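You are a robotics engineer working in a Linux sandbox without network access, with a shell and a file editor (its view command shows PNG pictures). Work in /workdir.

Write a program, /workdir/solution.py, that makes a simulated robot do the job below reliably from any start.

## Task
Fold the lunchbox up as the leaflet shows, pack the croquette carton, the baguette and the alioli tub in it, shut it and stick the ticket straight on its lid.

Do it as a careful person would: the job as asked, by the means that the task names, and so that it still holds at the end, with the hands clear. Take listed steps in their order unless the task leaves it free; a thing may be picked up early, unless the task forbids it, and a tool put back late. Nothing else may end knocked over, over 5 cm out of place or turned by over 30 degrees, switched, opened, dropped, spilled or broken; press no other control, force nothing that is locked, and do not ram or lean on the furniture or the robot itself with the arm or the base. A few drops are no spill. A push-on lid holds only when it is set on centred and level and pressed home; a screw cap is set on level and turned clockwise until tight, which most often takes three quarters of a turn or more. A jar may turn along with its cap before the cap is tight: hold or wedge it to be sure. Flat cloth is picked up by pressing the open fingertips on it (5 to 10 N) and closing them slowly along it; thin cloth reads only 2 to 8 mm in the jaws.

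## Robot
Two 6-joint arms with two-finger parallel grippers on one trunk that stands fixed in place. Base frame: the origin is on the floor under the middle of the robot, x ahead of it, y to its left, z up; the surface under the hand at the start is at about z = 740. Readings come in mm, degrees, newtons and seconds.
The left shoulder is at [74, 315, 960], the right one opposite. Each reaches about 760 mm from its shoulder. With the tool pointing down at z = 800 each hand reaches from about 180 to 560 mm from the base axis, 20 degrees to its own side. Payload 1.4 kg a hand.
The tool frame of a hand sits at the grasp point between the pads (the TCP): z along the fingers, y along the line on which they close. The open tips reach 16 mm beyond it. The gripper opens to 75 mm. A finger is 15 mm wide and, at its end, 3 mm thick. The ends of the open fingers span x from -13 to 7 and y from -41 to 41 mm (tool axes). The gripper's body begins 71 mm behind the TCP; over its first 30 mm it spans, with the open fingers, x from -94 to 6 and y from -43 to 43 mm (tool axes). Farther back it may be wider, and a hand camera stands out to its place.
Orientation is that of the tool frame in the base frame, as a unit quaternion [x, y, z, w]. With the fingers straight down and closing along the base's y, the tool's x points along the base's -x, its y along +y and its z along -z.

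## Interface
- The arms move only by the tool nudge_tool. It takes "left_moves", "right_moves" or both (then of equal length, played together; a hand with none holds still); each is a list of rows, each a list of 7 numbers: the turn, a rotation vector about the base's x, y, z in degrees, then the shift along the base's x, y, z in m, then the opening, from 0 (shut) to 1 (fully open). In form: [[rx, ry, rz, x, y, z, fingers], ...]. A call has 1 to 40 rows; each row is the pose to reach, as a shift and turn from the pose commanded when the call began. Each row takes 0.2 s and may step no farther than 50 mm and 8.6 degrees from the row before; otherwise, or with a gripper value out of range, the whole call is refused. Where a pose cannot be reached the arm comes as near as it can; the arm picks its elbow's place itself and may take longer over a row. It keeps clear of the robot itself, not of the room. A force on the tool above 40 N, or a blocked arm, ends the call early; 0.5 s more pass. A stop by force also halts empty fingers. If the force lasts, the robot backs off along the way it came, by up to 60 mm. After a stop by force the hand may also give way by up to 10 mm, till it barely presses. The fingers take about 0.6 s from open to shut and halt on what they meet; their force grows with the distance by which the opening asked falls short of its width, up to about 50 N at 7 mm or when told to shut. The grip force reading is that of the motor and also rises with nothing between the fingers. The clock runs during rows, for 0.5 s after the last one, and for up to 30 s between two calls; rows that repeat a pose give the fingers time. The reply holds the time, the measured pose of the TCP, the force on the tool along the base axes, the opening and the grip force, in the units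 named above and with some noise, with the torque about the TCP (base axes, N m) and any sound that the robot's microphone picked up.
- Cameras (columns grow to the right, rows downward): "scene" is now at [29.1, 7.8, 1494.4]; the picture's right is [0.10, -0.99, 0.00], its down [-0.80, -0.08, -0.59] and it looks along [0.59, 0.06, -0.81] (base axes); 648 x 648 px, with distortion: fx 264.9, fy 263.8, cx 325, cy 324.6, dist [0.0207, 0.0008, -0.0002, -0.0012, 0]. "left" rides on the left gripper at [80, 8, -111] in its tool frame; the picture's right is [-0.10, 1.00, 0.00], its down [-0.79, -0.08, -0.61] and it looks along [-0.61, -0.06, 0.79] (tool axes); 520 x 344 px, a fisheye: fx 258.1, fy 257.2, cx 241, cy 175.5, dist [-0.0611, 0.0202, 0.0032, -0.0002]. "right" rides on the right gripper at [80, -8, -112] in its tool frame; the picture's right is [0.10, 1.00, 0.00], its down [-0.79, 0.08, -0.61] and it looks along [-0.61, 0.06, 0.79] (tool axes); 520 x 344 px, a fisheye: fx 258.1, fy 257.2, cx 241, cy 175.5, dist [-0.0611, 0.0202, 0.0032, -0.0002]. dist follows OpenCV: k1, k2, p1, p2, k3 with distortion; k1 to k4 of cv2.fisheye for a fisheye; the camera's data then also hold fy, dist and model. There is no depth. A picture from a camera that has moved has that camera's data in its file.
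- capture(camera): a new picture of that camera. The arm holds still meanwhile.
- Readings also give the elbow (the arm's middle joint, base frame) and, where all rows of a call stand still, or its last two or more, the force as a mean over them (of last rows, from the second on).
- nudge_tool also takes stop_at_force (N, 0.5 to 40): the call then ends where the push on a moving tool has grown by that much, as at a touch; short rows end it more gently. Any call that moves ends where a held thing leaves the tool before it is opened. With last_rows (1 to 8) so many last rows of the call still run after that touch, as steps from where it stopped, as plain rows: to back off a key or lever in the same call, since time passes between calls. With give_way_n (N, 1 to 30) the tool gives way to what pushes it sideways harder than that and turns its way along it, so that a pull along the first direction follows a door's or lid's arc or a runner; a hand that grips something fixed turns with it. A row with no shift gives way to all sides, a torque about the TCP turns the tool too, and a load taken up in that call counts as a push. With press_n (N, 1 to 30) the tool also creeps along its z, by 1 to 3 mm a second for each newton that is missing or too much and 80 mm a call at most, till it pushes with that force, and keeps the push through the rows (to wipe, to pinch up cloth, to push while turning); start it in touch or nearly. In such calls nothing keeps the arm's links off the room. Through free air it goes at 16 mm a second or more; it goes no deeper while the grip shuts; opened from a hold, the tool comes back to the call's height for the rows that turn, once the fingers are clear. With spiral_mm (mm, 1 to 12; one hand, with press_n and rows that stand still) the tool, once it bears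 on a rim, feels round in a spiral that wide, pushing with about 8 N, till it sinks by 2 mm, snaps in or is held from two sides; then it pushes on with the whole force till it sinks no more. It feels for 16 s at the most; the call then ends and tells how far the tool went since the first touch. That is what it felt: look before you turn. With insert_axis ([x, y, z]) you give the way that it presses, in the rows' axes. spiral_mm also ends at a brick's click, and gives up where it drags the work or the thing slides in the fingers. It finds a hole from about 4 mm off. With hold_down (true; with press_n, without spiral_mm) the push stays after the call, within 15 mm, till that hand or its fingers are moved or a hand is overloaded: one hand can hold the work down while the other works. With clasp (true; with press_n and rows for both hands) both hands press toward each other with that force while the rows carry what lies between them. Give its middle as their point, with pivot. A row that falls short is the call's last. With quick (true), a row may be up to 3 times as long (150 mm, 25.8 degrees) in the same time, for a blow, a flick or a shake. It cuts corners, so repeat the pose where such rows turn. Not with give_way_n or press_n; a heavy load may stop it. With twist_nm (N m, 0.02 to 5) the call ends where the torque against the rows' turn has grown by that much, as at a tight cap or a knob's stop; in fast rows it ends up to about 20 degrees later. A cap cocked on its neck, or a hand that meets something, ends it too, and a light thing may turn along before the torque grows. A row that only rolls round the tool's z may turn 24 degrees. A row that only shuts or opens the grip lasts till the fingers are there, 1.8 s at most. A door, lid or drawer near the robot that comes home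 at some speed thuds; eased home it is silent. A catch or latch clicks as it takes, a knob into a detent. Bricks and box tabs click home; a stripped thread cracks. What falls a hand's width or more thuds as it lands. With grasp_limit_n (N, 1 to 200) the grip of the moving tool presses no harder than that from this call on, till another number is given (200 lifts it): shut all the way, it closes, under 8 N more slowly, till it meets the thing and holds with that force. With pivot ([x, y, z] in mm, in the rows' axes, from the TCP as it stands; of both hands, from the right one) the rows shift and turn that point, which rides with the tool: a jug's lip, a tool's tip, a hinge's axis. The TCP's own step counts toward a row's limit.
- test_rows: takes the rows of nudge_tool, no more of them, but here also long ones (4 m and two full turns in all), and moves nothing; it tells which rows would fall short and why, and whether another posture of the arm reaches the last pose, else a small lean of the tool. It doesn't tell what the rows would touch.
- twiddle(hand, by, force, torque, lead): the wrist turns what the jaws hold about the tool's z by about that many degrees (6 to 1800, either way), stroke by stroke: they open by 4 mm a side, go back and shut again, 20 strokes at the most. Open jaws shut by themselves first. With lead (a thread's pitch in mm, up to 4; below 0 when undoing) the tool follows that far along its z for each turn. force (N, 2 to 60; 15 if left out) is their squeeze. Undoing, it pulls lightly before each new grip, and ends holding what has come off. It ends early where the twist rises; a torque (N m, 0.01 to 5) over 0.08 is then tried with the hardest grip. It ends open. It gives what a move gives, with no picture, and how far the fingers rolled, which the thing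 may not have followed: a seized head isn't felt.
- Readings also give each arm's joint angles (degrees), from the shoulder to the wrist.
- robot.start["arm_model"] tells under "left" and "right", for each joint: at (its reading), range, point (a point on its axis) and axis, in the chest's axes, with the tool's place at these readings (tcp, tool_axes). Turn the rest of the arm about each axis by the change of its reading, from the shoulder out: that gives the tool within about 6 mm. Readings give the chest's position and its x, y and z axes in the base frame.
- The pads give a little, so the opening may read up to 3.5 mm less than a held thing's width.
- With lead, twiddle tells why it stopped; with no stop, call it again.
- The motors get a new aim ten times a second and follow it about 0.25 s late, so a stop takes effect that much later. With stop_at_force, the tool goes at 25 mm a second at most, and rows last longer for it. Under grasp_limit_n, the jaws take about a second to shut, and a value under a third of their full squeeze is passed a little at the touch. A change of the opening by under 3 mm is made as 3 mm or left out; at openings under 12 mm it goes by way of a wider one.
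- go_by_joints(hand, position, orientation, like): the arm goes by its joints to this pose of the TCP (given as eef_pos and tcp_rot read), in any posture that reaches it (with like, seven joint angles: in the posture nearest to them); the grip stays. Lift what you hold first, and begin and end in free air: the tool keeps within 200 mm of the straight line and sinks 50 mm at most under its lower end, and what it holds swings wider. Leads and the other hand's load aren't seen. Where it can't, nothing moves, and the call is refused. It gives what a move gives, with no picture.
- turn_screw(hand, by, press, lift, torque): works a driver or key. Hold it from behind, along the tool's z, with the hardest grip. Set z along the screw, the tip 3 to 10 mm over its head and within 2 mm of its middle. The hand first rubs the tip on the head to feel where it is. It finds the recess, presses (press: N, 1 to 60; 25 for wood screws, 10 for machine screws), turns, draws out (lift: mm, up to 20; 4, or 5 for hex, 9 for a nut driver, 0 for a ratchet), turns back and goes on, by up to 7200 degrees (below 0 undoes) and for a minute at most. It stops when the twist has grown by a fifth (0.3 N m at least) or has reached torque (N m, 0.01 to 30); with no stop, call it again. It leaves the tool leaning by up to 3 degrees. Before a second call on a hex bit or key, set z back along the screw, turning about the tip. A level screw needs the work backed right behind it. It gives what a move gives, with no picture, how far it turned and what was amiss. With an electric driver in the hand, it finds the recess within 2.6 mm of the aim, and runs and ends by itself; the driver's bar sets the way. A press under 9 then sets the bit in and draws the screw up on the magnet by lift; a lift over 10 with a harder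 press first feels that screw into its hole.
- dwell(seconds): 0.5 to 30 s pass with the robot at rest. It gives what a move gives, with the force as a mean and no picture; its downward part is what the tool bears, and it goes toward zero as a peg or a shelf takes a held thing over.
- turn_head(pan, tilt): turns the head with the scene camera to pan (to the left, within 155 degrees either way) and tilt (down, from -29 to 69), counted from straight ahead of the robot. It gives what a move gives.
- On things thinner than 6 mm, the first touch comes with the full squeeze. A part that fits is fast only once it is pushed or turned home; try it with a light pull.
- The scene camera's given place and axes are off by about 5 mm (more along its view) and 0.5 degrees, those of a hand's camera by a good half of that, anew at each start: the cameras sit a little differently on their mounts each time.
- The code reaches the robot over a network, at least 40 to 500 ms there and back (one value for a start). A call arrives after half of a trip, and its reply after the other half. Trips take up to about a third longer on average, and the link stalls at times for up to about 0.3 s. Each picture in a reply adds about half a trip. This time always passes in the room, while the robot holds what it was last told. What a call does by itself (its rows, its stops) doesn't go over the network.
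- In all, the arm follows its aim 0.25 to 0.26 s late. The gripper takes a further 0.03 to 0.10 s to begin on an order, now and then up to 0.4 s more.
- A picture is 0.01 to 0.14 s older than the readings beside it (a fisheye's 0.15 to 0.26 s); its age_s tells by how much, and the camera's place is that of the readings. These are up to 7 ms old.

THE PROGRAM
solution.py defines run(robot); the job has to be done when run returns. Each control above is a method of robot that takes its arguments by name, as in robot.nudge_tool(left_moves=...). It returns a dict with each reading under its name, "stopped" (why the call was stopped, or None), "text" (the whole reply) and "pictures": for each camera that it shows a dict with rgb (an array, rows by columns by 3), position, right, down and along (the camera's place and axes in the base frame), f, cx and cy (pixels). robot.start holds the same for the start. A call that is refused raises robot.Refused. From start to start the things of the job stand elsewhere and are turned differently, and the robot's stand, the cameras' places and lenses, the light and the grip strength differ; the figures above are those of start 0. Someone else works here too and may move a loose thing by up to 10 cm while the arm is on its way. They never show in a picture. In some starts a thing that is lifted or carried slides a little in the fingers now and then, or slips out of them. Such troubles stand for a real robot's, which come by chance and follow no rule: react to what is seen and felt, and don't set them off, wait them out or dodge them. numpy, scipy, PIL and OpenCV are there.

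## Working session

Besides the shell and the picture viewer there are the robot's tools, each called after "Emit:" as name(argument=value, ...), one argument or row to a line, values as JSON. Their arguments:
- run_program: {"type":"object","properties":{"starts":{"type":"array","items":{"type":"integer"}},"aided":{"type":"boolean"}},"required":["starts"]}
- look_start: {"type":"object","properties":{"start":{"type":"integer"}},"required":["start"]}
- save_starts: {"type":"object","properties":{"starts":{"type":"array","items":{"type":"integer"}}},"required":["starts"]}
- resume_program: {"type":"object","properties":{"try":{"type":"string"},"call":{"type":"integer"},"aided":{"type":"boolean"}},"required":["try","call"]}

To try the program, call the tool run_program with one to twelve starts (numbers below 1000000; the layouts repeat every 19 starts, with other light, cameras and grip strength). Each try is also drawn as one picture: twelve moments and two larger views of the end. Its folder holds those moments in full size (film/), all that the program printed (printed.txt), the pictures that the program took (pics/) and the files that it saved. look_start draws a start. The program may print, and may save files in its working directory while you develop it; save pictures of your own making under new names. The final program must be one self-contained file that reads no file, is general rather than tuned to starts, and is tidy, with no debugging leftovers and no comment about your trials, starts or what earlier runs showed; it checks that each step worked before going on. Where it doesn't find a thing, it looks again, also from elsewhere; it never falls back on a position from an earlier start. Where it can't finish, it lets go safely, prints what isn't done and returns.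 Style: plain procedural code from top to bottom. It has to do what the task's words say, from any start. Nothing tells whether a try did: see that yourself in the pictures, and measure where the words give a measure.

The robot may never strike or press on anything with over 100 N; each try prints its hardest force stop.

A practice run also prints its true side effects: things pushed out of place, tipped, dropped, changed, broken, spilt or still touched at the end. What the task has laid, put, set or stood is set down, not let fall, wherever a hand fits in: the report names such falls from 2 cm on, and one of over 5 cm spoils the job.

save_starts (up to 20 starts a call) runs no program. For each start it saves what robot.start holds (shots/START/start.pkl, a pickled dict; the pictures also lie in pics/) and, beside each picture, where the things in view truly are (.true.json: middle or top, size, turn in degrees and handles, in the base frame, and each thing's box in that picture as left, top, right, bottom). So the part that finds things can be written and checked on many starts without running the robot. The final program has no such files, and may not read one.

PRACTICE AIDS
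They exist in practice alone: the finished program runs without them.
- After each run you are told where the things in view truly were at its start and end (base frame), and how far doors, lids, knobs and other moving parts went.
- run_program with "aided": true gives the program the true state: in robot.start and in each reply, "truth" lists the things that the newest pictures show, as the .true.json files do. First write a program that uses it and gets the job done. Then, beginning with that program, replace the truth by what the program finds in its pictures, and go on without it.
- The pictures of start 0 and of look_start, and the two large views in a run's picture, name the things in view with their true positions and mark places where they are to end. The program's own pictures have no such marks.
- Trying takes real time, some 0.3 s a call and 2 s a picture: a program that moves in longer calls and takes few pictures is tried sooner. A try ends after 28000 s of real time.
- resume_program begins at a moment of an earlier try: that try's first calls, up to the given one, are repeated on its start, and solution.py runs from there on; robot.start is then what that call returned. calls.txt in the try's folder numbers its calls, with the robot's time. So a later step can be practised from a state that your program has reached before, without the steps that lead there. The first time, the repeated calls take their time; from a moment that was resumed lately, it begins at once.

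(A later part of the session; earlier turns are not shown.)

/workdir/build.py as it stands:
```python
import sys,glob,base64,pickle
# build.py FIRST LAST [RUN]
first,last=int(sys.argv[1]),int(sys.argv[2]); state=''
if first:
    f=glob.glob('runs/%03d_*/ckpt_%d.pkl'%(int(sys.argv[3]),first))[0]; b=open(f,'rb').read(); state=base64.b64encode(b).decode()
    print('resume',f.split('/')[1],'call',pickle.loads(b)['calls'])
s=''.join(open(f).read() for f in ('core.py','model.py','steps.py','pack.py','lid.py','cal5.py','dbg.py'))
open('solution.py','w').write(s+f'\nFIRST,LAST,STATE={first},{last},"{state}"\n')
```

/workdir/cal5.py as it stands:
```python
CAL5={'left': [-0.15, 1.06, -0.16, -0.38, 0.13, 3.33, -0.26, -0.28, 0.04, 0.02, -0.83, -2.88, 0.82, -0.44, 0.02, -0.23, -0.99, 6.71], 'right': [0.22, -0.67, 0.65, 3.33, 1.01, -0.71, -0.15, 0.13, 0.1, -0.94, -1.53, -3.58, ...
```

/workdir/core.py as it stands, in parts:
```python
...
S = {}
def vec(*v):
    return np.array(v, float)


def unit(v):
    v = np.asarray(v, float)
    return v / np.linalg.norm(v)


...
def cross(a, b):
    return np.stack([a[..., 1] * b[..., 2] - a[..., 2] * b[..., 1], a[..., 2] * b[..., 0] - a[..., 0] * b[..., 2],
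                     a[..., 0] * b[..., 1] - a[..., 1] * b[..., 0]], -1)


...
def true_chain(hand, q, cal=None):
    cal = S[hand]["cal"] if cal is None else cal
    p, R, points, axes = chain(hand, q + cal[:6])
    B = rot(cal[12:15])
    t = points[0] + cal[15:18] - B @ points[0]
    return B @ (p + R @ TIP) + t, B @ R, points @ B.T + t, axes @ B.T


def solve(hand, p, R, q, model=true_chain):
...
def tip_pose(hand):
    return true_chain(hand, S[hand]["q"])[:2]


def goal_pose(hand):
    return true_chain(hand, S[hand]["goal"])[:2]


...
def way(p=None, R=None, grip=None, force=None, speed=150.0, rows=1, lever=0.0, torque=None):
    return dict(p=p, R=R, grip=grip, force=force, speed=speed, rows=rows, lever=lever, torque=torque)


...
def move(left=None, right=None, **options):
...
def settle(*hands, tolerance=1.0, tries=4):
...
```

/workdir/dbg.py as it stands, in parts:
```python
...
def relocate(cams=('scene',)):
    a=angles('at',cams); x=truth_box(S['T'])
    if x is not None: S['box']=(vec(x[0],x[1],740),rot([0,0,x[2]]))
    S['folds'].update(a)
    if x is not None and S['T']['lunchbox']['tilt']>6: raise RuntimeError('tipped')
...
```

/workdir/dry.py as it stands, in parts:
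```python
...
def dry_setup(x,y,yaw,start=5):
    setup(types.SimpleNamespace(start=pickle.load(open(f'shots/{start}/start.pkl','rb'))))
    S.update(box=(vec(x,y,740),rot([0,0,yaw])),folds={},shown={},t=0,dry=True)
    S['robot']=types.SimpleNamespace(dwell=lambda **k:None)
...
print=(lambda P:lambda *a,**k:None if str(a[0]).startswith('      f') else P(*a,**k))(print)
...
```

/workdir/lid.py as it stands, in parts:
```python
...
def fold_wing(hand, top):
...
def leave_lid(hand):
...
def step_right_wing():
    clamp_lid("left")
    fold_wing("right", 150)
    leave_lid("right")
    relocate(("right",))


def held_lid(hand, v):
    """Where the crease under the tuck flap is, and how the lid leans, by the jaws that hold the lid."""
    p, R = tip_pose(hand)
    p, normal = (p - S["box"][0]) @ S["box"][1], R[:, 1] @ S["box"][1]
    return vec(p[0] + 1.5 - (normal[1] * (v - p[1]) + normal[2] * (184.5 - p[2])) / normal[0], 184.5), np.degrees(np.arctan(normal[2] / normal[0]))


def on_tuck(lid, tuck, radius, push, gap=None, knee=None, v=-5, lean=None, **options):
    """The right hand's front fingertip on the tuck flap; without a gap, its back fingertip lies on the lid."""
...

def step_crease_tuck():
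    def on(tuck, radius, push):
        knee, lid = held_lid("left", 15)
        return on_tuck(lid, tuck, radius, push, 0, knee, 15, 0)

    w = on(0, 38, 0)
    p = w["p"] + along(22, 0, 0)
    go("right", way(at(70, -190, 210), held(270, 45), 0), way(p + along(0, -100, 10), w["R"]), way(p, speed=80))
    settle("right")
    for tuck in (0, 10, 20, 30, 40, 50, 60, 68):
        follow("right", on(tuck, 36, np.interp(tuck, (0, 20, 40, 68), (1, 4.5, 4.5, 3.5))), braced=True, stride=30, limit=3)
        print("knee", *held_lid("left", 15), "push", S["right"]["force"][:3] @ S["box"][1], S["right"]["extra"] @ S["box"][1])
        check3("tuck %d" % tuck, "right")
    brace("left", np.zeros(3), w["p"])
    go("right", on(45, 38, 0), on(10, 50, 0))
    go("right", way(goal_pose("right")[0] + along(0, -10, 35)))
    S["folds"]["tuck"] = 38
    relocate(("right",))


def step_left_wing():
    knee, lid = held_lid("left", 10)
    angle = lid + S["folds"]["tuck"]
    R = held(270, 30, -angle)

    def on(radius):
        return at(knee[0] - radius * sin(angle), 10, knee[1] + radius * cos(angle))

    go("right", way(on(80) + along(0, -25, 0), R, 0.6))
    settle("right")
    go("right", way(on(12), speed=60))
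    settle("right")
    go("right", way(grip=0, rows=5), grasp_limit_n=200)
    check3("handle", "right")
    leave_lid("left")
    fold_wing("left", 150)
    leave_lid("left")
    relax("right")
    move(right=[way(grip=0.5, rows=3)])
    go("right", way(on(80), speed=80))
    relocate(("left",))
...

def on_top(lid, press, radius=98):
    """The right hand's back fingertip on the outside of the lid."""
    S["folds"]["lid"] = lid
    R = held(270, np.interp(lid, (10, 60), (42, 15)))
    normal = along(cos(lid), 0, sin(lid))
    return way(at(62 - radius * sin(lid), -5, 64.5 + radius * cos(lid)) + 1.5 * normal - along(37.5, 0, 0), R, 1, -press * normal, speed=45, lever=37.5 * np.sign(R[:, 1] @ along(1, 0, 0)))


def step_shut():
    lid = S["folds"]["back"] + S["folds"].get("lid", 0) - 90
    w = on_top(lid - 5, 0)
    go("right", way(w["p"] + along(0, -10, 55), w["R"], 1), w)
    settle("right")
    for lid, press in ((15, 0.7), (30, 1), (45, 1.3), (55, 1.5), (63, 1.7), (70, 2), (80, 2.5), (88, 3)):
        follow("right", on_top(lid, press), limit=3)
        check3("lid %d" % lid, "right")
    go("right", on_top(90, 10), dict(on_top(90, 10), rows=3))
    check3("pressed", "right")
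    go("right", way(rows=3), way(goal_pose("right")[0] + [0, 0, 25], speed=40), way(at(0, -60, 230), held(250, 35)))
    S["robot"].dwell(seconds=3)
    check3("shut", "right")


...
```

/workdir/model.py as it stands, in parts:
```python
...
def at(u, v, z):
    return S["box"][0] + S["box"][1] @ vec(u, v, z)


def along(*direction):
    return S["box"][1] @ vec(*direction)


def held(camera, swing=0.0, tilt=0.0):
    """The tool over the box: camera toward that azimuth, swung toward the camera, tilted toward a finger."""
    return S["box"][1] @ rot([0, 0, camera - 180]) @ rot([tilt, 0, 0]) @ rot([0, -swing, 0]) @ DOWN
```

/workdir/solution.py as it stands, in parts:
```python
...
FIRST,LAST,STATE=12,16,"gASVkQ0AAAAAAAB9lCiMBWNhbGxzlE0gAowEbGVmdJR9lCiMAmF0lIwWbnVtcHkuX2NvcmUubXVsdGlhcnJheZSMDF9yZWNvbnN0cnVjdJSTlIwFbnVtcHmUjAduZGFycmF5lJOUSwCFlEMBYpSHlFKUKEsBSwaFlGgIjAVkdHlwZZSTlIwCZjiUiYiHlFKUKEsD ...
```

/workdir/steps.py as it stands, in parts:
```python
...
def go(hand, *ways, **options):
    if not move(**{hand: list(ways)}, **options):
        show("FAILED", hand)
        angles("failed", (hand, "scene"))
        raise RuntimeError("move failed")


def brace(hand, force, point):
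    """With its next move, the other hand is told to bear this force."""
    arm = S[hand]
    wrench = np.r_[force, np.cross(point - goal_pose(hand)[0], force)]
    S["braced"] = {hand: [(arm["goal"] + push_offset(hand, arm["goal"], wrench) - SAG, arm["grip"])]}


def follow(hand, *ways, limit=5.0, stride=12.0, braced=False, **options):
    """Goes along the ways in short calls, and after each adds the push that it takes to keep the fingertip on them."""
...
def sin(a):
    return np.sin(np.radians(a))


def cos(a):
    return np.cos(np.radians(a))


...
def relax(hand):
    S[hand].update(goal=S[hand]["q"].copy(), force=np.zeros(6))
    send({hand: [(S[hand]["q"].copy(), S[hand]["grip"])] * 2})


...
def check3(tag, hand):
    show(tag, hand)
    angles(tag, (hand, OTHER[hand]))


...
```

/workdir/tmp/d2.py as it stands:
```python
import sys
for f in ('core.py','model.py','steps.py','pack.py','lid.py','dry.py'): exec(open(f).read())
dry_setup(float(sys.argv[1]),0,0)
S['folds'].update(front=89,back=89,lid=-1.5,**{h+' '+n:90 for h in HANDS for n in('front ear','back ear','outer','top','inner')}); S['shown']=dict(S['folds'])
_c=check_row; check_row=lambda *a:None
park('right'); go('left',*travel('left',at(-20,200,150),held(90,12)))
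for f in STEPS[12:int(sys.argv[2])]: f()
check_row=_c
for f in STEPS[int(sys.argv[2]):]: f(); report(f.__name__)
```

View /workdir/tmp/a.png

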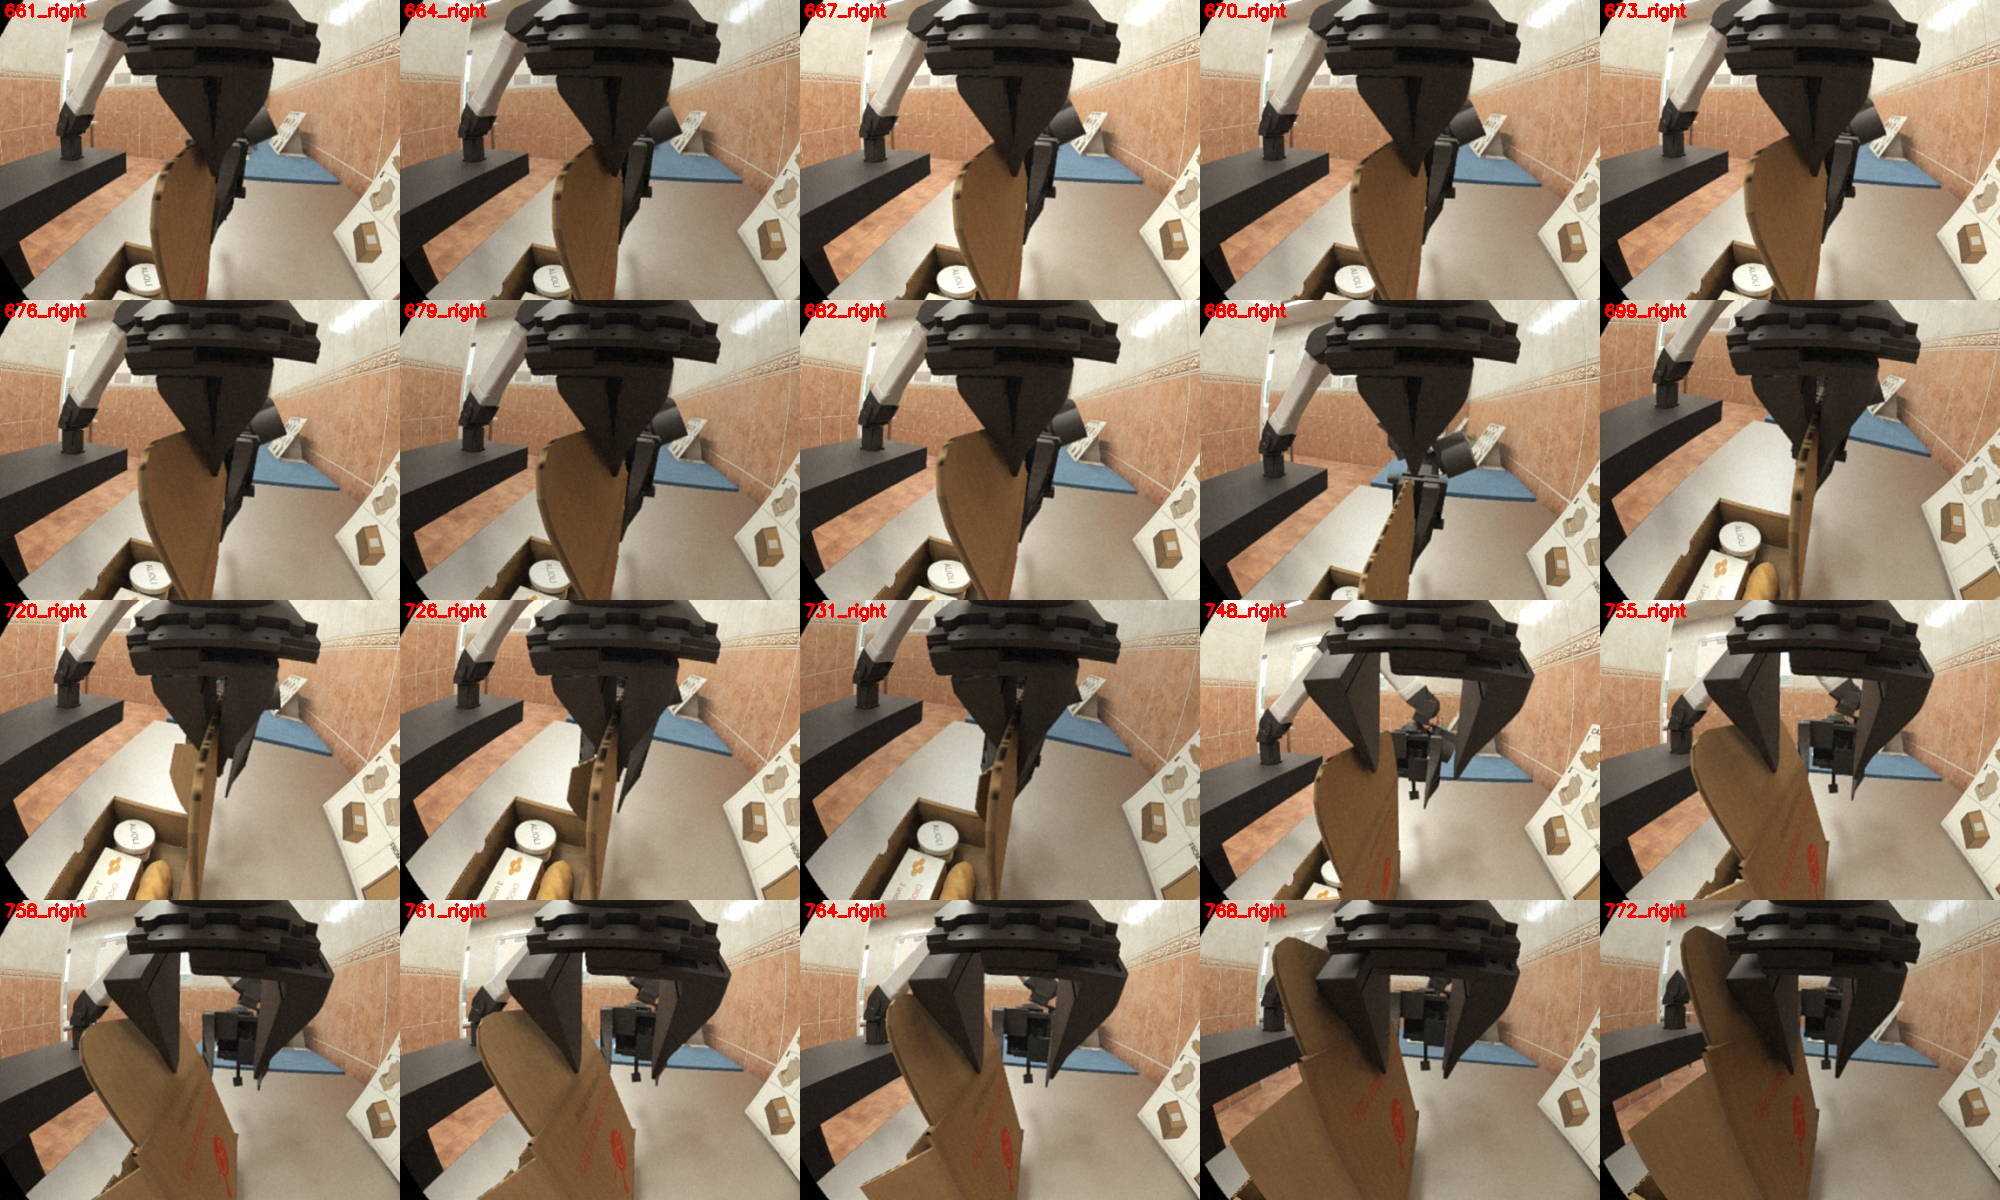

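```bash
cd /workdir && python3 - <<'E'
s=open('steps.py').read()
s=s.replace('''def brace(hand, force, point):''','''def brace(hand, force, point, torque=0.0):''').replace("wrench = np.r_[force, np.cross(point - goal_pose(hand)[0], force)]","wrench = np.r_[force, np.cross(point - goal_pose(hand)[0], force) + 1000 * torque] + arm[\"force\"]")
open('steps.py','w').write(s)
s=open('lid.py').read()
a=s.index("def step_crease_tuck"); b=s.index("def on_top")
s=s[:a]+'''def step_crease_tuck():
    knee, lid = held_lid("left", 10)
    knee[0] -= 1.5

    def on(angle, radius=14, grip=None, moment=0.0, press=0.0, **options):
        S["folds"]["tuck"] = angle
        p = at(knee[0] - radius * sin(angle), 10, knee[1] + radius * cos(angle))
        return way(p, held(270, np.interp(angle, (0, 50), (36, 28)), -angle), grip, vec(0, 0, -press), torque=along(0, -moment, 0), **options)

    w = on(0)
    go("right", way(at(45, -190, 215), held(270, 45), 0.6), way(w["p"] + along(0, -100, 20), w["R"]), way(w["p"], speed=80))
    settle("right")
    go("right", way(grip=0, rows=5), grasp_limit_n=200)
    check3("gripped", "right")
    for angle in (15, 40, 65, 90):
        brace("left", np.zeros(3), w["p"], along(0, 0.15, 0))
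        go("right", on(angle, moment=0.27, speed=60))
        check3("roll %d" % angle, "right")
    brace("left", np.zeros(3), w["p"])
    go("right", on(55, speed=60), on(55, press=9, rows=2))
    check3("handle", "right")


def step_left_wing():
    leave_lid("left")
    fold_wing("left", 152)
    leave_lid("left")
    relax("right")
    p, R = tip_pose("right")
    move(right=[way(grip=0.5, rows=3)])
    go("right", way(p - 65 * R[:, 2], speed=80))
    relocate(("left",))


def step_fold_tuck():
    lid, tuck = S["folds"]["back"] + S["folds"].get("lid", 0) - 90, S["folds"]["tuck"]
    w = on_tuck(lid, tuck - 22, 40, 0, 52)
    go("right", way(goal_pose("right")[0] + [0, 0, 30], held(270, 40, -15)), way(w["p"] + [0, 0, 30], w["R"], w["grip"]), w)
    settle("right")
    for lid, tuck, push, gap in ((lid, tuck, 0.3, 52), (8, 70, 2.5, 52), (10, 85, 5, 50), (5, 100, 6.5, 46), (0, 115, 6, None), (0, 130, 4, None), (0, 145, 2.5, None)):
        follow("right", on_tuck(lid, tuck, 40, push, gap, lean=0), limit=2.5)
        check3("lid %d %d" % (lid, tuck), "right")
    relax("right")
    p = tip_pose("right")[0]
    move(right=[way(p + along(-8, 0, 0), grip=0.55, rows=3), way(p + along(-22, 0, 5), grip=1, rows=3)])
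    S["folds"]["tuck"] = 107
    go("right", way(p + along(-22, -10, 70), speed=80))
    relocate(("right", "left"))


'''+s[b:]
s=s.replace('fold_wing("right", 150)','fold_wing("right", 154)').replace('fold_wing("left", 152)','fold_wing("left", 154)')
s=s.replace("R, 1, -press * normal, speed=45, lever","R, 1, -press * unit(normal + [0, 0, 1.2]), speed=45, lever")
s=s.replace("((15, 0.7), (30, 1), (45, 1.3), (55, 1.5), (63, 1.7), (70, 2), (80, 2.5), (88, 3))","((15, 3), (30, 3.5), (45, 3), (55, 3), (63, 3), (70, 3), (80, 3), (88, 3))")
open('lid.py','w').write(s)
E
python3 tmp/d2.py 394 13 | grep -v knee; python3 build.py 13 16 60
```

```text
MISS right 4 [444.  10. 924.] [ 53.  39. 138. -86. 115. -90.]
== step_crease_tuck t=68 r:[  0  13  61 -86  38 -90]..[ 53  39 139  71 115 -53]
     left lid 0 finger [ 64.  79. 110.]
     left left wing 0 finger [ 64.  79. 110.]
     right tuck 0 finger [ 50.  10. 185.]
== step_left_wing t=104 l:[  -6   32   82   -5   16 -110]..[ 12  49 117  66  20 -53] r:[ 48  -1 124 -16 103 -64]..[ 51  14 132  -9 105 -63]
     left lid 0 finger [ 56.  60. 110.]
     left left wing 0 finger [ 76. 122. 110.]
     right tuck 2 finger [ 53.  10. 193.]
== step_fold_tuck t=132 r:[ 27  -2  52  -1  53 -60]..[ 48  38 128  67 100 -52]
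     right lid 0 finger [ 44.  -5. 169.]
     right tuck 0 finger [ 62.  -5. 210.]
== step_shut t=165 r:[ 28  11  78  36  54 -54]..[ 48  31 102  52  80 -35]
     right lid 0 finger [  1.  -5. 160.]
     right tuck 0 finger [ 36.  -5. 162.]
resume 060_start5 call 588
```

```bash
cd /workdir && sed -i 's/held(270, np.interp(angle, (0, 50), (36, 28)), -angle)/held(270, 42, -angle)/; s/def on(angle, radius=14, grip/def on(angle, radius=17, grip/' lid.py && sed -i 's/for angle in (15, 40, 65, 90):/for angle in (15, 40, 65, 85):/' lid.py && python3 tmp/d2.py 394 13 | grep -v knee | head -12; python3 build.py 13 16 60
```

```text
== step_crease_tuck t=67 r:[  0  10  68 -82  38 -89]..[ 46  36 144  71  94 -53]
     left lid 0 finger [ 64.  79. 110.]
     left left wing 0 finger [ 64.  79. 110.]
     right tuck 0 finger [ 47.  10. 186.]
== step_left_wing t=103 l:[  -6   32   82   -5   16 -110]..[ 12  49 117  66  20 -53] r:[ 40  -6 132 -27  83 -68]..[ 42  11 142 -20  85 -67]
     left lid 0 finger [ 56.  60. 110.]
     left left wing 0 finger [ 76. 122. 110.]
     right tuck 2 finger [ 50.  10. 194.]
== step_fold_tuck t=131 r:[ 27  -6  52 -10  53 -65]..[ 39  38 136  67  81 -52]
     right lid 0 finger [ 44.  -5. 169.]
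     right tuck 0 finger [ 62.  -5. 210.]
== step_shut t=165 r:[ 28  11  78  36  54 -54]..[ 48  31 102  52  80 -35]
resume 060_start5 call 588
```

```bash
cd /workdir && sed -i 's/for angle in (15, 40, 65, 85):/for angle in (15, 40, 62, 80):/; s/on(55, speed=60), on(55, press=9, rows=2)/on(48, speed=60), on(48, press=9, rows=2)/' lid.py && python3 build.py 13 16 60
```

```text
resume 060_start5 call 588
```

Emit:
resume_program(
  try="060_start5",
  call=588,
  aided=true,
)

```text
start 5: the program ran to its end; ended at 790 s after 147 calls; force stops 0; side effects: menu box flap is still touched; picture: runs/061_start5/film.png
truly, at the start (base frame, mm): lunchbox middle [352.0, 15.0, 741.0], turned -94.0 degrees; croquette carton middle [649.0, 225.0, 756.0], turned -86.0 degrees; lunchbox inside top [356.0, 14.0, 743.0], turned -94.0 degrees; baguette middle [661.0, 354.0, 755.0], turned 151.0 degrees; alioli tub middle [465.0, 390.0, 762.0], turned 42.0 degrees; ticket middle [598.0, -298.0, 815.0], turned -98.0 degrees; lunchbox left inner wall middle [365.0, 218.0, 741.0], turned to 0.0 degrees (shut 90.0, open 0.0); lunchbox right front ear middle [252.0, -107.0, 741.0], turned to -0.0 degrees (shut 90.0, open 0.0); lunchbox left wall top middle [363.0, 184.0, 741.0], turned to 0.0 degrees (shut 90.0, open 0.0); lunchbox left outer wall middle [361.0, 149.0, 741.0], turned to 0.0 degrees (shut 90.0, open 0.0); lunchbox front wall middle [260.0, 21.0, 741.0], turned to 0.0 degrees (shut 90.0, open 0.0); lunchbox right outer wall middle [343.0, -120.0, 741.0], turned to 0.0 degrees (shut 90.0, open 0.0); lunchbox right wall top middle [341.0, -155.0, 741.0], turned to 0.0 degrees (shut 90.0, open 0.0); lunchbox left back ear middle [452.0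, 136.0, 741.0], turned to 0.0 degrees (shut 90.0, open 0.0); lunchbox left front ear middle [269.0, 148.0, 741.0], turned to -0.0 degrees (shut 90.0, open 0.0); lunchbox right inner wall middle [339.0, -189.0, 741.0], turned to 0.0 degrees (shut 90.0, open 0.0)
truly, at the end (base frame, mm): lunchbox middle [332.0, 4.0, 741.0], turned -95.0 degrees; croquette carton middle [311.0, -19.0, 759.0], turned -94.0 degrees; lunchbox inside top [336.0, 3.0, 743.0], turned -95.0 degrees; baguette middle [362.0, -12.0, 758.0], turned 89.0 degrees; alioli tub middle [323.0, 68.0, 765.0], turned -66.0 degrees; ticket middle [598.0, -298.0, 815.0], turned -98.0 degrees; lunchbox tuck flap middle [377.0, 0.0, 949.0], turned to 26.8 degrees (shut 90.0, open 0.0); lunchbox left lid wing middle [377.0, 95.0, 865.0], turned to 81.7 degrees (shut 90.0, open 0.0); lunchbox right lid wing middle [361.0, -96.0, 865.0], turned to 78.5 degrees (shut 90.0, open 0.0); lunchbox lid middle [392.0, -2.0, 864.0], turned to 2.4 degrees (shut 90.0, open 0.0); lunchbox left back ear middle [375.0, 100.0, 772.0], turned to 89.5 degrees (shut 90.0, open 0.0); lunchbox left wall top middle [340.0, 104.0, 805.0], turned to 87.0 degrees (shut 90.0, open 0.0); lunchbox left outer wall middle [341.0, 107.0, 773.0], turned to 89.6 degrees (shut 90.0, open 0.0); lunchbox left inner wall middle [340.0, 100.0, 774.0], turned to 92.4 degrees (shut 90.0, open 0.0); lunchbox left front ear middle [306.0, 106.0, 772.0], turned to 89.5 degrees (shut 90.0, open 0.0); lunchbox right wall top middle [323.0, -96.0, 805.0], turned to 90.0 degrees (shut 90.0, open 0.0)
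truly, parts that move: lunchbox left inner wall turns from 90 (shut) to 0 (open) degrees: 0 at the start, 0 to 92.4 on the way, 92.4 at the end; lunchbox right front ear turns from 90 (shut) to 0 (open) degrees: -0 at the start, -0 to -0 on the way, -0 at the end; lunchbox left wall top turns from 90 (shut) to 0 (open) degrees: 0 at the start, 0 to 87 on the way, 87 at the end; lunchbox left outer wall turns from 90 (shut) to 0 (open) degrees: 0 at the start, 0 to 89.6 on the way, 89.6 at the end; lunchbox front wall turns from 90 (shut) to 0 (open) degrees: 0 at the start, 0 to 89.5 on the way, 89.5 at the end; lunchbox right outer wall turns from 90 (shut) to 0 (open) degrees: 0 at the start, 0 to 89.6 on the way, 89.6 at the end; lunchbox right wall top turns from 90 (shut) to 0 (open) degrees: 0 at the start, 0 to 90 on the way, 90 at the end; lunchbox left back ear turns from 90 (shut) to 0 (open) degrees: 0 at the start, 0 to 89.5 on the way, 89.5 at the end
90 RT=90 RW=78 tuck=40
  ## at #691 [393.6  -0.   -0.9]  back=91 front=90 LI=92 LO=90 LT=87 LW=82 lid=11 RT=90 RW=78 tuck=39
===== 16 step_shut call 691
  ## at #692 [393.6  -0.   -0.9]  back=91 front=90 LI=92 LO=90 LT=87 LW=82 lid=11 RT=90 RW=78 tuck=39
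lid 15 t=764 r tip [ -5.8  -7.6 150.6] err [-6.3 -2.6 -8.9] rot 2.0 F [4. 1. 0.] M [ 3. -4.  5.] gap 75.0
  ## lid 15 #698 [392.6  -0.8  -0.9]  back=91 front=90 LI=92 LO=90 LT=87 LW=82 lid=18 RT=90 RW=78 tuck=39
lid 30 t=767 r tip [-27.8  -9.  144.2] err [-4.6 -4.  -6. ] rot 1.9 F [ 0. -0. -1.] M [ 3. -8.  7.] gap 75.0
  ## lid 30 #703 [369.   -0.   -2.8]  back=91 front=90 LI=92 LO=90 LT=87 LW=82 lid=18 RT=90 RW=78 tuck=39
lid 45 t=770 r tip [-38.4  -5.9 139. ] err [ 5.3 -0.9  4.1] rot 1.4 F [ 0. -1. -0.] M [ 1. -2.  5.] gap 75.0
  ## lid 45 #708 [357.3   1.7  -3.2]  back=91 front=90 LO=90 LT=87 LW=82 lid=17 RI=89 RT=90 RW=78 tuck=39
lid 55 t=772 r tip [-53.6  -0.8 119.2] err [ 1.3  4.2 -2.8] rot 1.4 F [ 1. -1.  2.] M [  2. -14.   4.] gap 75.0
  ## lid 55 #712 [342.1   3.2  -4. ]  back=91 front=90 LT=87 LW=82 lid=22 RI=89 RO=90 RT=90 RW=79 tuck=39
lid 63 t=774 r tip [-59.9  -3.4 115.7] err [2.2 1.6 5.3] rot 1.1 F [1. 0. 3.] M [ 3. -7.  3.] gap 75.0
  ## lid 63 #716 [334.2   2.7  -5.5]  back=91 front=90 LT=87 LW=82 lid=22 RI=89 RO=90 RT=90 RW=79 tuck=41
lid 70 t=776 r tip [-58.6  -4.3 107.1] err [8.5 0.7 7.7] rot 2.0 F [1. 0. 8.] M [-30. -28.   6.] gap 75.0
  ## lid 70 #719 [334.    2.7  -5.5]  back=91 front=90 LT=87 LW=82 lid=22 RI=89 RO=90 RT=90 RW=79 tuck=50
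lid 80 t=778 r tip [-56.2  -3.5  99.7] err [15.6  1.5 16.7] rot 3.8 F [ 1. -2. 18.] M [ -9. -74.   0.] gap 75.0
  ## lid 80 #723 [334.    2.9  -5.7]  back=91 front=90 LT=87 LW=82 lid=20 RI=89 RO=90 RT=90 RW=79 tuck=62
lid 88 t=780 r tip [-56.6  -3.5  97.4] err [16.8  1.5 27.9] rot 5.0 F [-3. -3. 22.] M [-42. -82. -10.] gap 75.0
  ## lid 88 #727 [334.    2.9  -5.7]  back=91 front=90 LT=87 LW=82 lid=22 RI=89 RO=90 RT=90 RW=79 tuck=62
pressed t=782 r tip [-59.   -6.1  92.6] err [14.5 -1.  26.6] rot 4.5 F [-3. -4. 26.] M [ -28. -100.    5.] gap 75.0
  ## pressed #730 [334.3   2.9  -5.7]  back=91 front=90 LT=87 LW=82 lid=22 RI=89 RO=90 RT=90 RW=79 tuck=62
shut t=786 r tip [  0.  -61.3 228.8] err [ 0.  -1.3 -1.2] rot 0.8 F [-0.  1. -3.] M [ 1. -8. -1.] gap 75.0
  ## shut #734 [332.    4.1  -5. ]  LBE=90 LFE=90 LI=92 LO=90 LT=87 LW=82 lid=2 RT=90 RW=78 tuck=27
  ## at #735 [332.    4.1  -5. ]  LBE=90 LFE=90 LI=92 LO=90 LT=87 LW=82 lid=2 RT=90 RW=78 tuck=27
```

```bash
cd /workdir && cat > tmp/p.sh <<'E'
#!/bin/bash
# p.sh RUN FIRST LAST
sed -n "${2:-1},${3:-999}p" runs/$(printf %03d $1)_*/printed.txt | sed -e 's/LI=9[12] //; s/LO=90 //; s/LT=8[78] //; s/RI=89 //; s/RO=90 //; s/RT=90 //; s/front=\(90\|89\) //; s/[LR][BF]E=90 //g' | cut -c1-150
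E
chmod +x tmp/p.sh; tmp/p.sh 61 1 46; python3 tmp/sheet.py 61 r 0 15 5
```

```text
===== 13 step_crease_tuck call 588
  ## at #589 [397.6  -1.    1.9]  back=90 RW=78
gripped t=683 r tip [ 63.4   9.8 203.5] err [ 0.9 -0.2  2. ] rot 0.1 F [-1.  0.  0.] M [-5.  1. -6.] gap 2.1
  ## gripped #597 [398.1  -1.    1.8]  back=90 RW=78 tuck=1
roll 15 t=685 r tip [ 58.3  10.4 203.1] err [0.2 0.4 2.2] rot 0.4 F [3. 1. 1.] M [-10.  29.   4.] gap 2.1
  ## roll 15 #600 [398.3  -1.    1.9]  back=90 RW=78 tuck=15
roll 40 t=687 r tip [ 51.5   9.8 199.6] err [-0.1 -0.2  2.1] rot 0.2 F [2. 1. 1.] M [-4. 27. -4.] gap 2.1
  ## roll 40 #603 [398.3  -1.    1.9]  back=90 RW=78 tuck=40
roll 62 t=689 r tip [ 47.2   9.8 193.4] err [-0.3 -0.2  1. ] rot 0.4 F [-0. -1.  2.] M [ 9. 24. 17.] gap 2.1
  ## roll 62 #606 [398.9  -0.    1.7]  back=90 RW=78 tuck=62
roll 80 t=691 r tip [ 45.8  10.6 188.8] err [0.  0.6 1.4] rot 0.3 F [-0. -1.  2.] M [-0. 29. 21.] gap 2.1
  ## roll 80 #609 [399.3   0.9   1.9]  back=90 RW=78 tuck=80
handle t=694 r tip [ 48.4  10.  190.8] err [-1.5  0.  -5.1] rot 0.3 F [-1. -1. 10.] M [ -1. -15.   1.] gap 2.1
  ## handle #612 [399.9   1.    1.7]  back=90 RW=78 tuck=50
===== 14 step_left_wing call 612
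  ## at #613 [399.9   1.    1.7]  back=90 RW=78 tuck=50
opened t=697 l tip [ 35.8  78.8 107.2] err [ 0.3  0.2 -2.8] rot 0.6 F [ 3.  1. -2.] M [ 0.  1. -1.] gap 74.7
  ## opened #616 [399.9   1.    1.7]  back=90 RW=78 tuck=50
half t=714 l tip [ 53.6 102.9 112.1] err [1.  0.8 2.1] rot 1.1 F [-1.  2. -1.] M [-3.  1. -7.] gap 44.4
  ## half #633 [399.9   1.    1.7]  back=90 LW=74 RW=78 tuck=49
swept t=718 l tip [ 55.9  74.1 110.8] err [4.7 0.8 0.8] rot 0.7 F [ 1.  4. -0.] M [-4.  4. -7.] gap 37.8
  ## swept #639 [399.9   1.    1.7]  back=90 LW=129 RW=78 tuck=49
over t=720 l tip [ 53.9  65.2 109.7] err [-0.2  5.  -0.3] rot 1.1 F [-1.  3. -0.] M [-3.  0. -3.] gap 17.7
  ## over #643 [399.7   0.9   2. ]  back=90 LW=152 RW=78 tuck=49
opened t=723 l tip [ 35.1  64.9 108.1] err [-0.4 -0.7 -1.9] rot 0.5 F [ 3.  0. -2.] M [-4.  2. -8.] gap 75.0
  ## opened #646 [399.7   0.9   2. ]  back=90 LW=82 RW=78 tuck=49
  ## at #651 [399.9   0.9   2.1]  LW=82 RW=78 tuck=39
===== 15 step_fold_tuck call 651
  ## at #652 [399.9   0.9   2.1]  LW=82 RW=78 tuck=39
lid 0 39 t=738 r tip [ 62.4  -6.  216.9] err [-1.6 -1.   0.3] rot 0.8 F [4. 1. 2.] M [-1. -9.  1.] gap 52.2
  ## lid 0 39 #661 [399.7   0.9   2. ]  back=90 LW=82 lid=2 RW=78 tuck=40
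lid 8 70 t=743 r tip [ 35.3  -5.  192.6] err [ 2.8  0.  -0.5] rot 0.6 F [ 1. -0.  2.] M [8. 6. 4.] gap 51.9
  ## lid 8 70 #667 [399.7   0.9   2. ]  back=91 LW=82 lid=17 RW=78 tuck=47
lid 10 85 t=745 r tip [ 24.8  -7.3 178.3] err [-1.4 -2.3 -2.4] rot 1.1 F [ 1. -1.  7.] M [-3. 17.  6.] gap 49.2
  ## lid 10 85 #671 [399.7   0.9   2. ]  back=91 LW=82 lid=25 RW=81 tuck=47
lid 5 100 t=748 r tip [ 36.6  -4.6 174.7] err [ 1.   0.4 -0.4] rot 0.4 F [-2. -2.  7.] M [ 2. 28.  5.] gap 46.2
  ## lid 5 100 #675 [401.9   2.2   2.2]  back=91 LW=82 lid=25 RW=81 tuck=40
lid 0 115 t=750 r tip [ 49.9  -3.8 180.8] err [ 5.6  1.2 11.8] rot 2.0 F [-6. -4.  9.] M [-5. 39.  2.] gap 38.7
  ## lid 0 115 #679 [402.8   2.3   2.7]  back=91 LW=82 lid=18 RW=78 tuck=40
lid 0 130 t=752 r tip [ 61.   -2.2 184.1] err [14.   2.8 24.1] rot 4.5 F [-4. -5. 12.] M [-7. 36.  6.] gap 33.0
  ## lid 0 130 #683 [402.8   2.3   2.7]  back=89 LW=82 lid=12 RW=78 tuck=40
lid 0 145 t=753 r tip [ 71.2  -1.6 186. ] err [20.6  3.4 33.4] rot 6.5 F [-5. -6. 12.] M [-4. 36.  4.] gap 26.1
  ## lid 0 145 #686 [403.3   2.8   2.4] tilt 3 back=88 LW=82 lid=10 RW=78 tuck=40
  ## at #691 [393.6  -0.   -0.9]  back=91 LW=82 lid=11 RW=78 tuck=39
===== 16 step_shut call 691
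  ## at #692 [393.6  -0.   -0.9]  back=91 LW=82 lid=11 RW=78 tuck=39
28 pics
```

View /workdir/tmp/a.png

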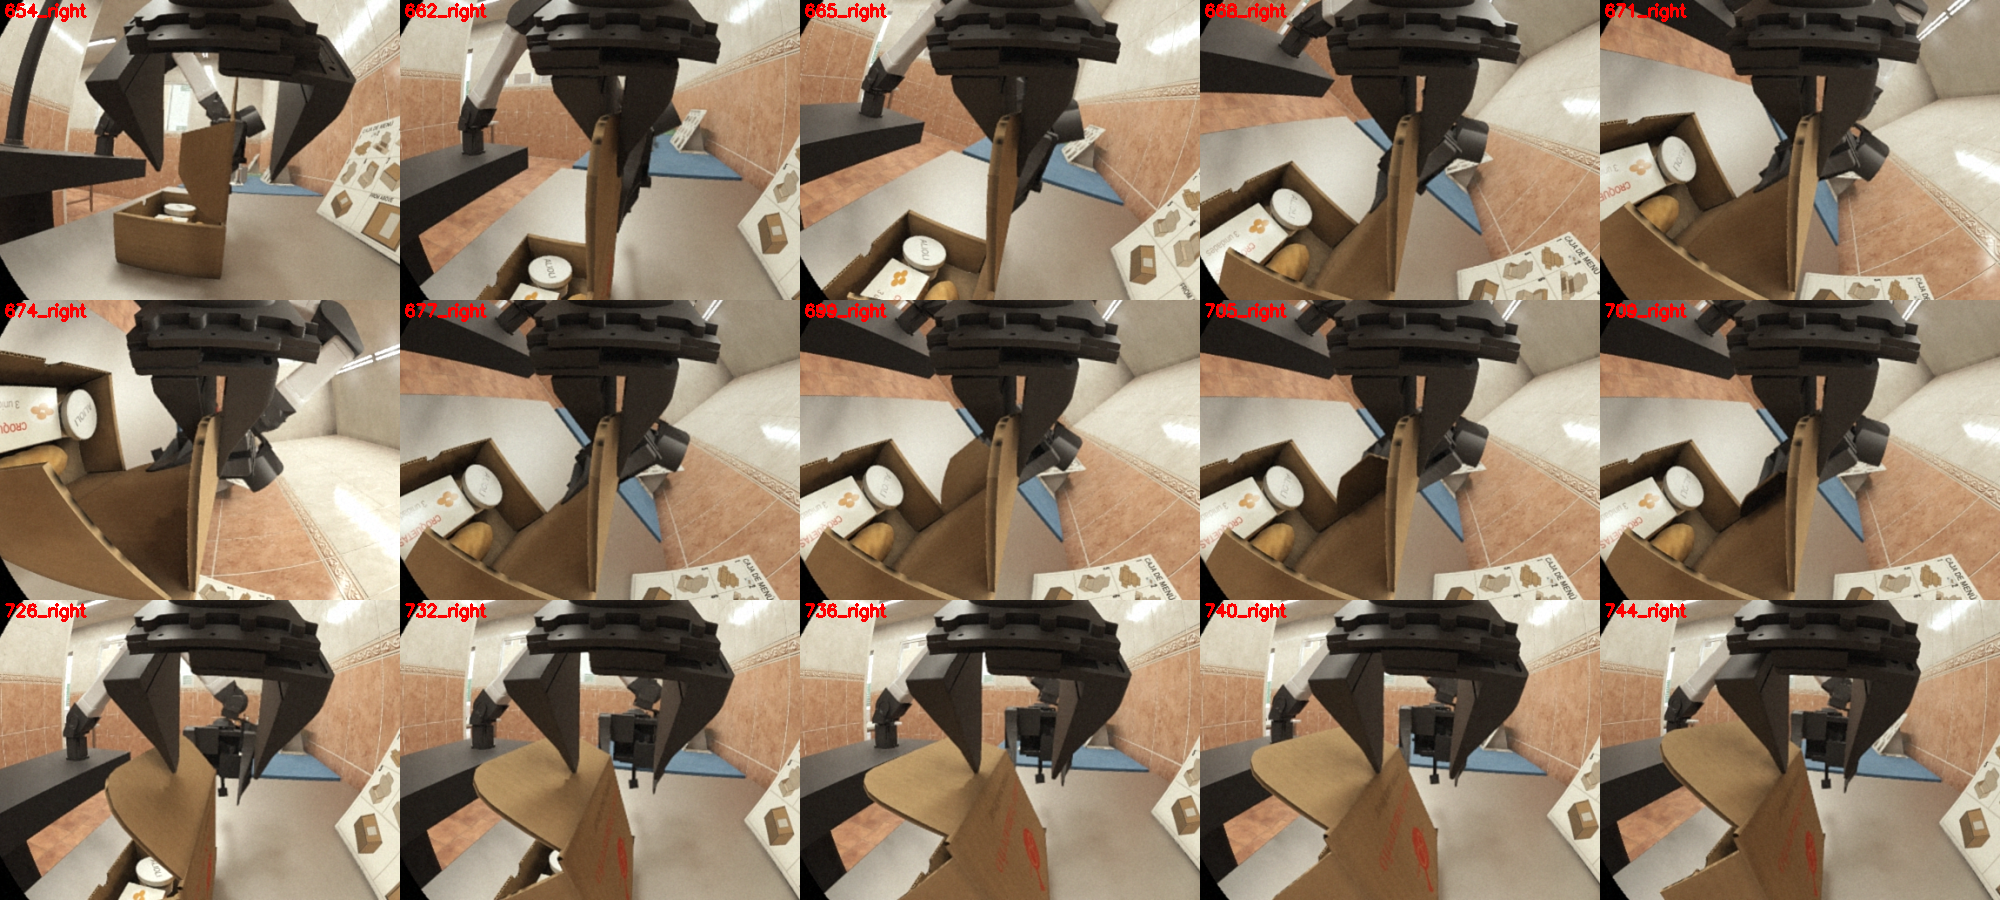

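```bash
cd /workdir
cat > tmp/k.py <<'E'
for f in ('core.py','model.py','steps.py','pack.py','lid.py','dry.py'): exec(open(f).read())
dry_setup(394,0,0)
print(S['right']['limits'].T)
for x,y in ((394,0),(394,60),(394,120),(430,0),(430,60),(360,120),(360,180)):
  for sw,v in ((20,0),(35,0),(42,10),(55,-40),(70,-55)):
    S['box']=(vec(x,y,740),np.eye(3)); q=vec(20,30,80,50,50,-60); ok=[]; last=None
    for a in range(0,181,5):
        p=at(62-17*sin(a),v,184.5+17*cos(a)); q,m=solve('right',p,held(270,sw,-a),q)
        if m<1 and abs(q[3])<83 and abs(q[5])<112 and 25<q[2]<146: ok.append(a); last=q.round(); w=true_chain('right',q)[2][4].round()
    print(x,y,sw,v,(ok[0],ok[-1],len(ok)) if ok else None,last,w)
E
python3 tmp/k.py
```

```text
[[-148.  -88.    2.  -88.    2. -118.]
 [ 173.  118.  175.   88.  178.  118.]]
394 0 20 0 (5, 85, 17) [ 55.  33. 137. -74. 125. -85.] [255. -17. 982.]
394 0 35 0 (0, 85, 18) [ 49.  31. 144. -81. 103. -86.] [267. -66. 981.]
394 0 42 10 (0, 85, 18) [ 46.  31. 145. -82.  94. -86.] [276. -77. 980.]
394 0 55 -40 (0, 60, 13) [ 28.   9. 145. -44.  60. -74.] [ 330. -157. 1041.]
394 0 70 -55 (0, 65, 14) [ 17.  18. 146. -59.  36. -78.] [ 355. -208. 1014.]
394 60 20 0 (10, 90, 17) [ 60.  44. 123. -77. 130. -90.] [252.  40. 964.]
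394 60 35 0 (0, 90, 19) [ 55.  41. 132. -83. 110. -90.] [264.  -8. 964.]
394 60 42 10 (0, 85, 18) [ 53.  36. 133. -75. 101. -86.] [276. -16. 980.]
394 60 55 -40 (0, 80, 17) [ 39.  28. 144. -76.  74. -83.] [ 303. -101.  991.]
394 60 70 -55 (0, 80, 17) [ 28.  30. 143. -79.  48. -84.] [ 339. -149.  985.]
394 120 20 0 (20, 95, 16) [ 64.  55. 107. -78. 134. -96.] [251.  96. 946.]
394 120 35 0 (5, 95, 19) [ 60.  50. 117. -82. 115. -95.] [263.  50. 947.]
394 120 42 10 (0, 95, 20) [ 58.  50. 119. -82. 106. -94.] [273.  39. 948.]
394 120 55 -40 (0, 85, 18) [ 47.  36. 134. -77.  82. -86.] [300. -42. 978.]
394 120 70 -55 (0, 85, 18) [ 37.  37. 135. -80.  57. -86.] [336. -90. 975.]
430 0 20 0 (10, 90, 17) [ 51.  41. 131. -82. 121. -90.] [288. -20. 964.]
430 0 35 0 (0, 85, 18) [ 44.  33. 138. -77.  99. -86.] [303. -66. 981.]
430 0 42 10 (0, 85, 18) [ 42.  34. 138. -78.  89. -87.] [312. -77. 980.]
430 0 55 -40 (0, 80, 17) [ 26.  27. 145. -75.  61. -85.] [ 340. -162.  991.]
430 0 70 -55 (0, 85, 18) [ 16.  34. 141. -82.  36. -88.] [ 373. -210.  975.]
430 60 20 0 (15, 90, 16) [ 56.  46. 118. -74. 126. -90.] [288.  40. 964.]
430 60 35 0 (5, 90, 18) [ 51.  43. 126. -79. 106. -90.] [300.  -8. 964.]
430 60 42 10 (0, 90, 19) [ 48.  43. 127. -80.  96. -90.] [309. -19. 964.]
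430 60 55 -40 (0, 85, 18) [ 36.  35. 137. -79.  71. -87.] [ 336. -102.  978.]
430 60 70 -55 (0, 85, 18) [ 26.  36. 135. -80.  46. -87.] [ 372. -150.  975.]
360 120 20 0 (15, 95, 17) [ 68.  54. 111. -81. 138. -97.] [217.  95. 946.]
360 120 35 0 (0, 90, 19) [ 64.  44. 123. -77. 119. -90.] [230.  52. 964.]
360 120 42 10 (0, 90, 19) [ 62.  43. 124. -78. 110. -90.] [239.  41. 964.]
360 120 55 -40 (0, 85, 18) [ 51.  34. 140. -81.  86. -86.] [265. -42. 978.]
360 120 70 -55 (0, 80, 17) [ 41.  31. 142. -79.  61. -83.] [304. -89. 985.]
360 180 20 0 (30, 100, 15) [  71.   66.   90.  -80.  139. -105.] [218. 151. 927.]
360 180 35 0 None None [218. 151. 927.]
360 180 42 10 None None [218. 151. 927.]
360 180 55 -40 (0, 90, 19) [ 57.  43. 127. -79.  92. -90.] [264.  16. 964.]
360 180 70 -55 (0, 90, 19) [ 48.  41. 131. -82.  68. -90.] [300. -31. 964.]
```

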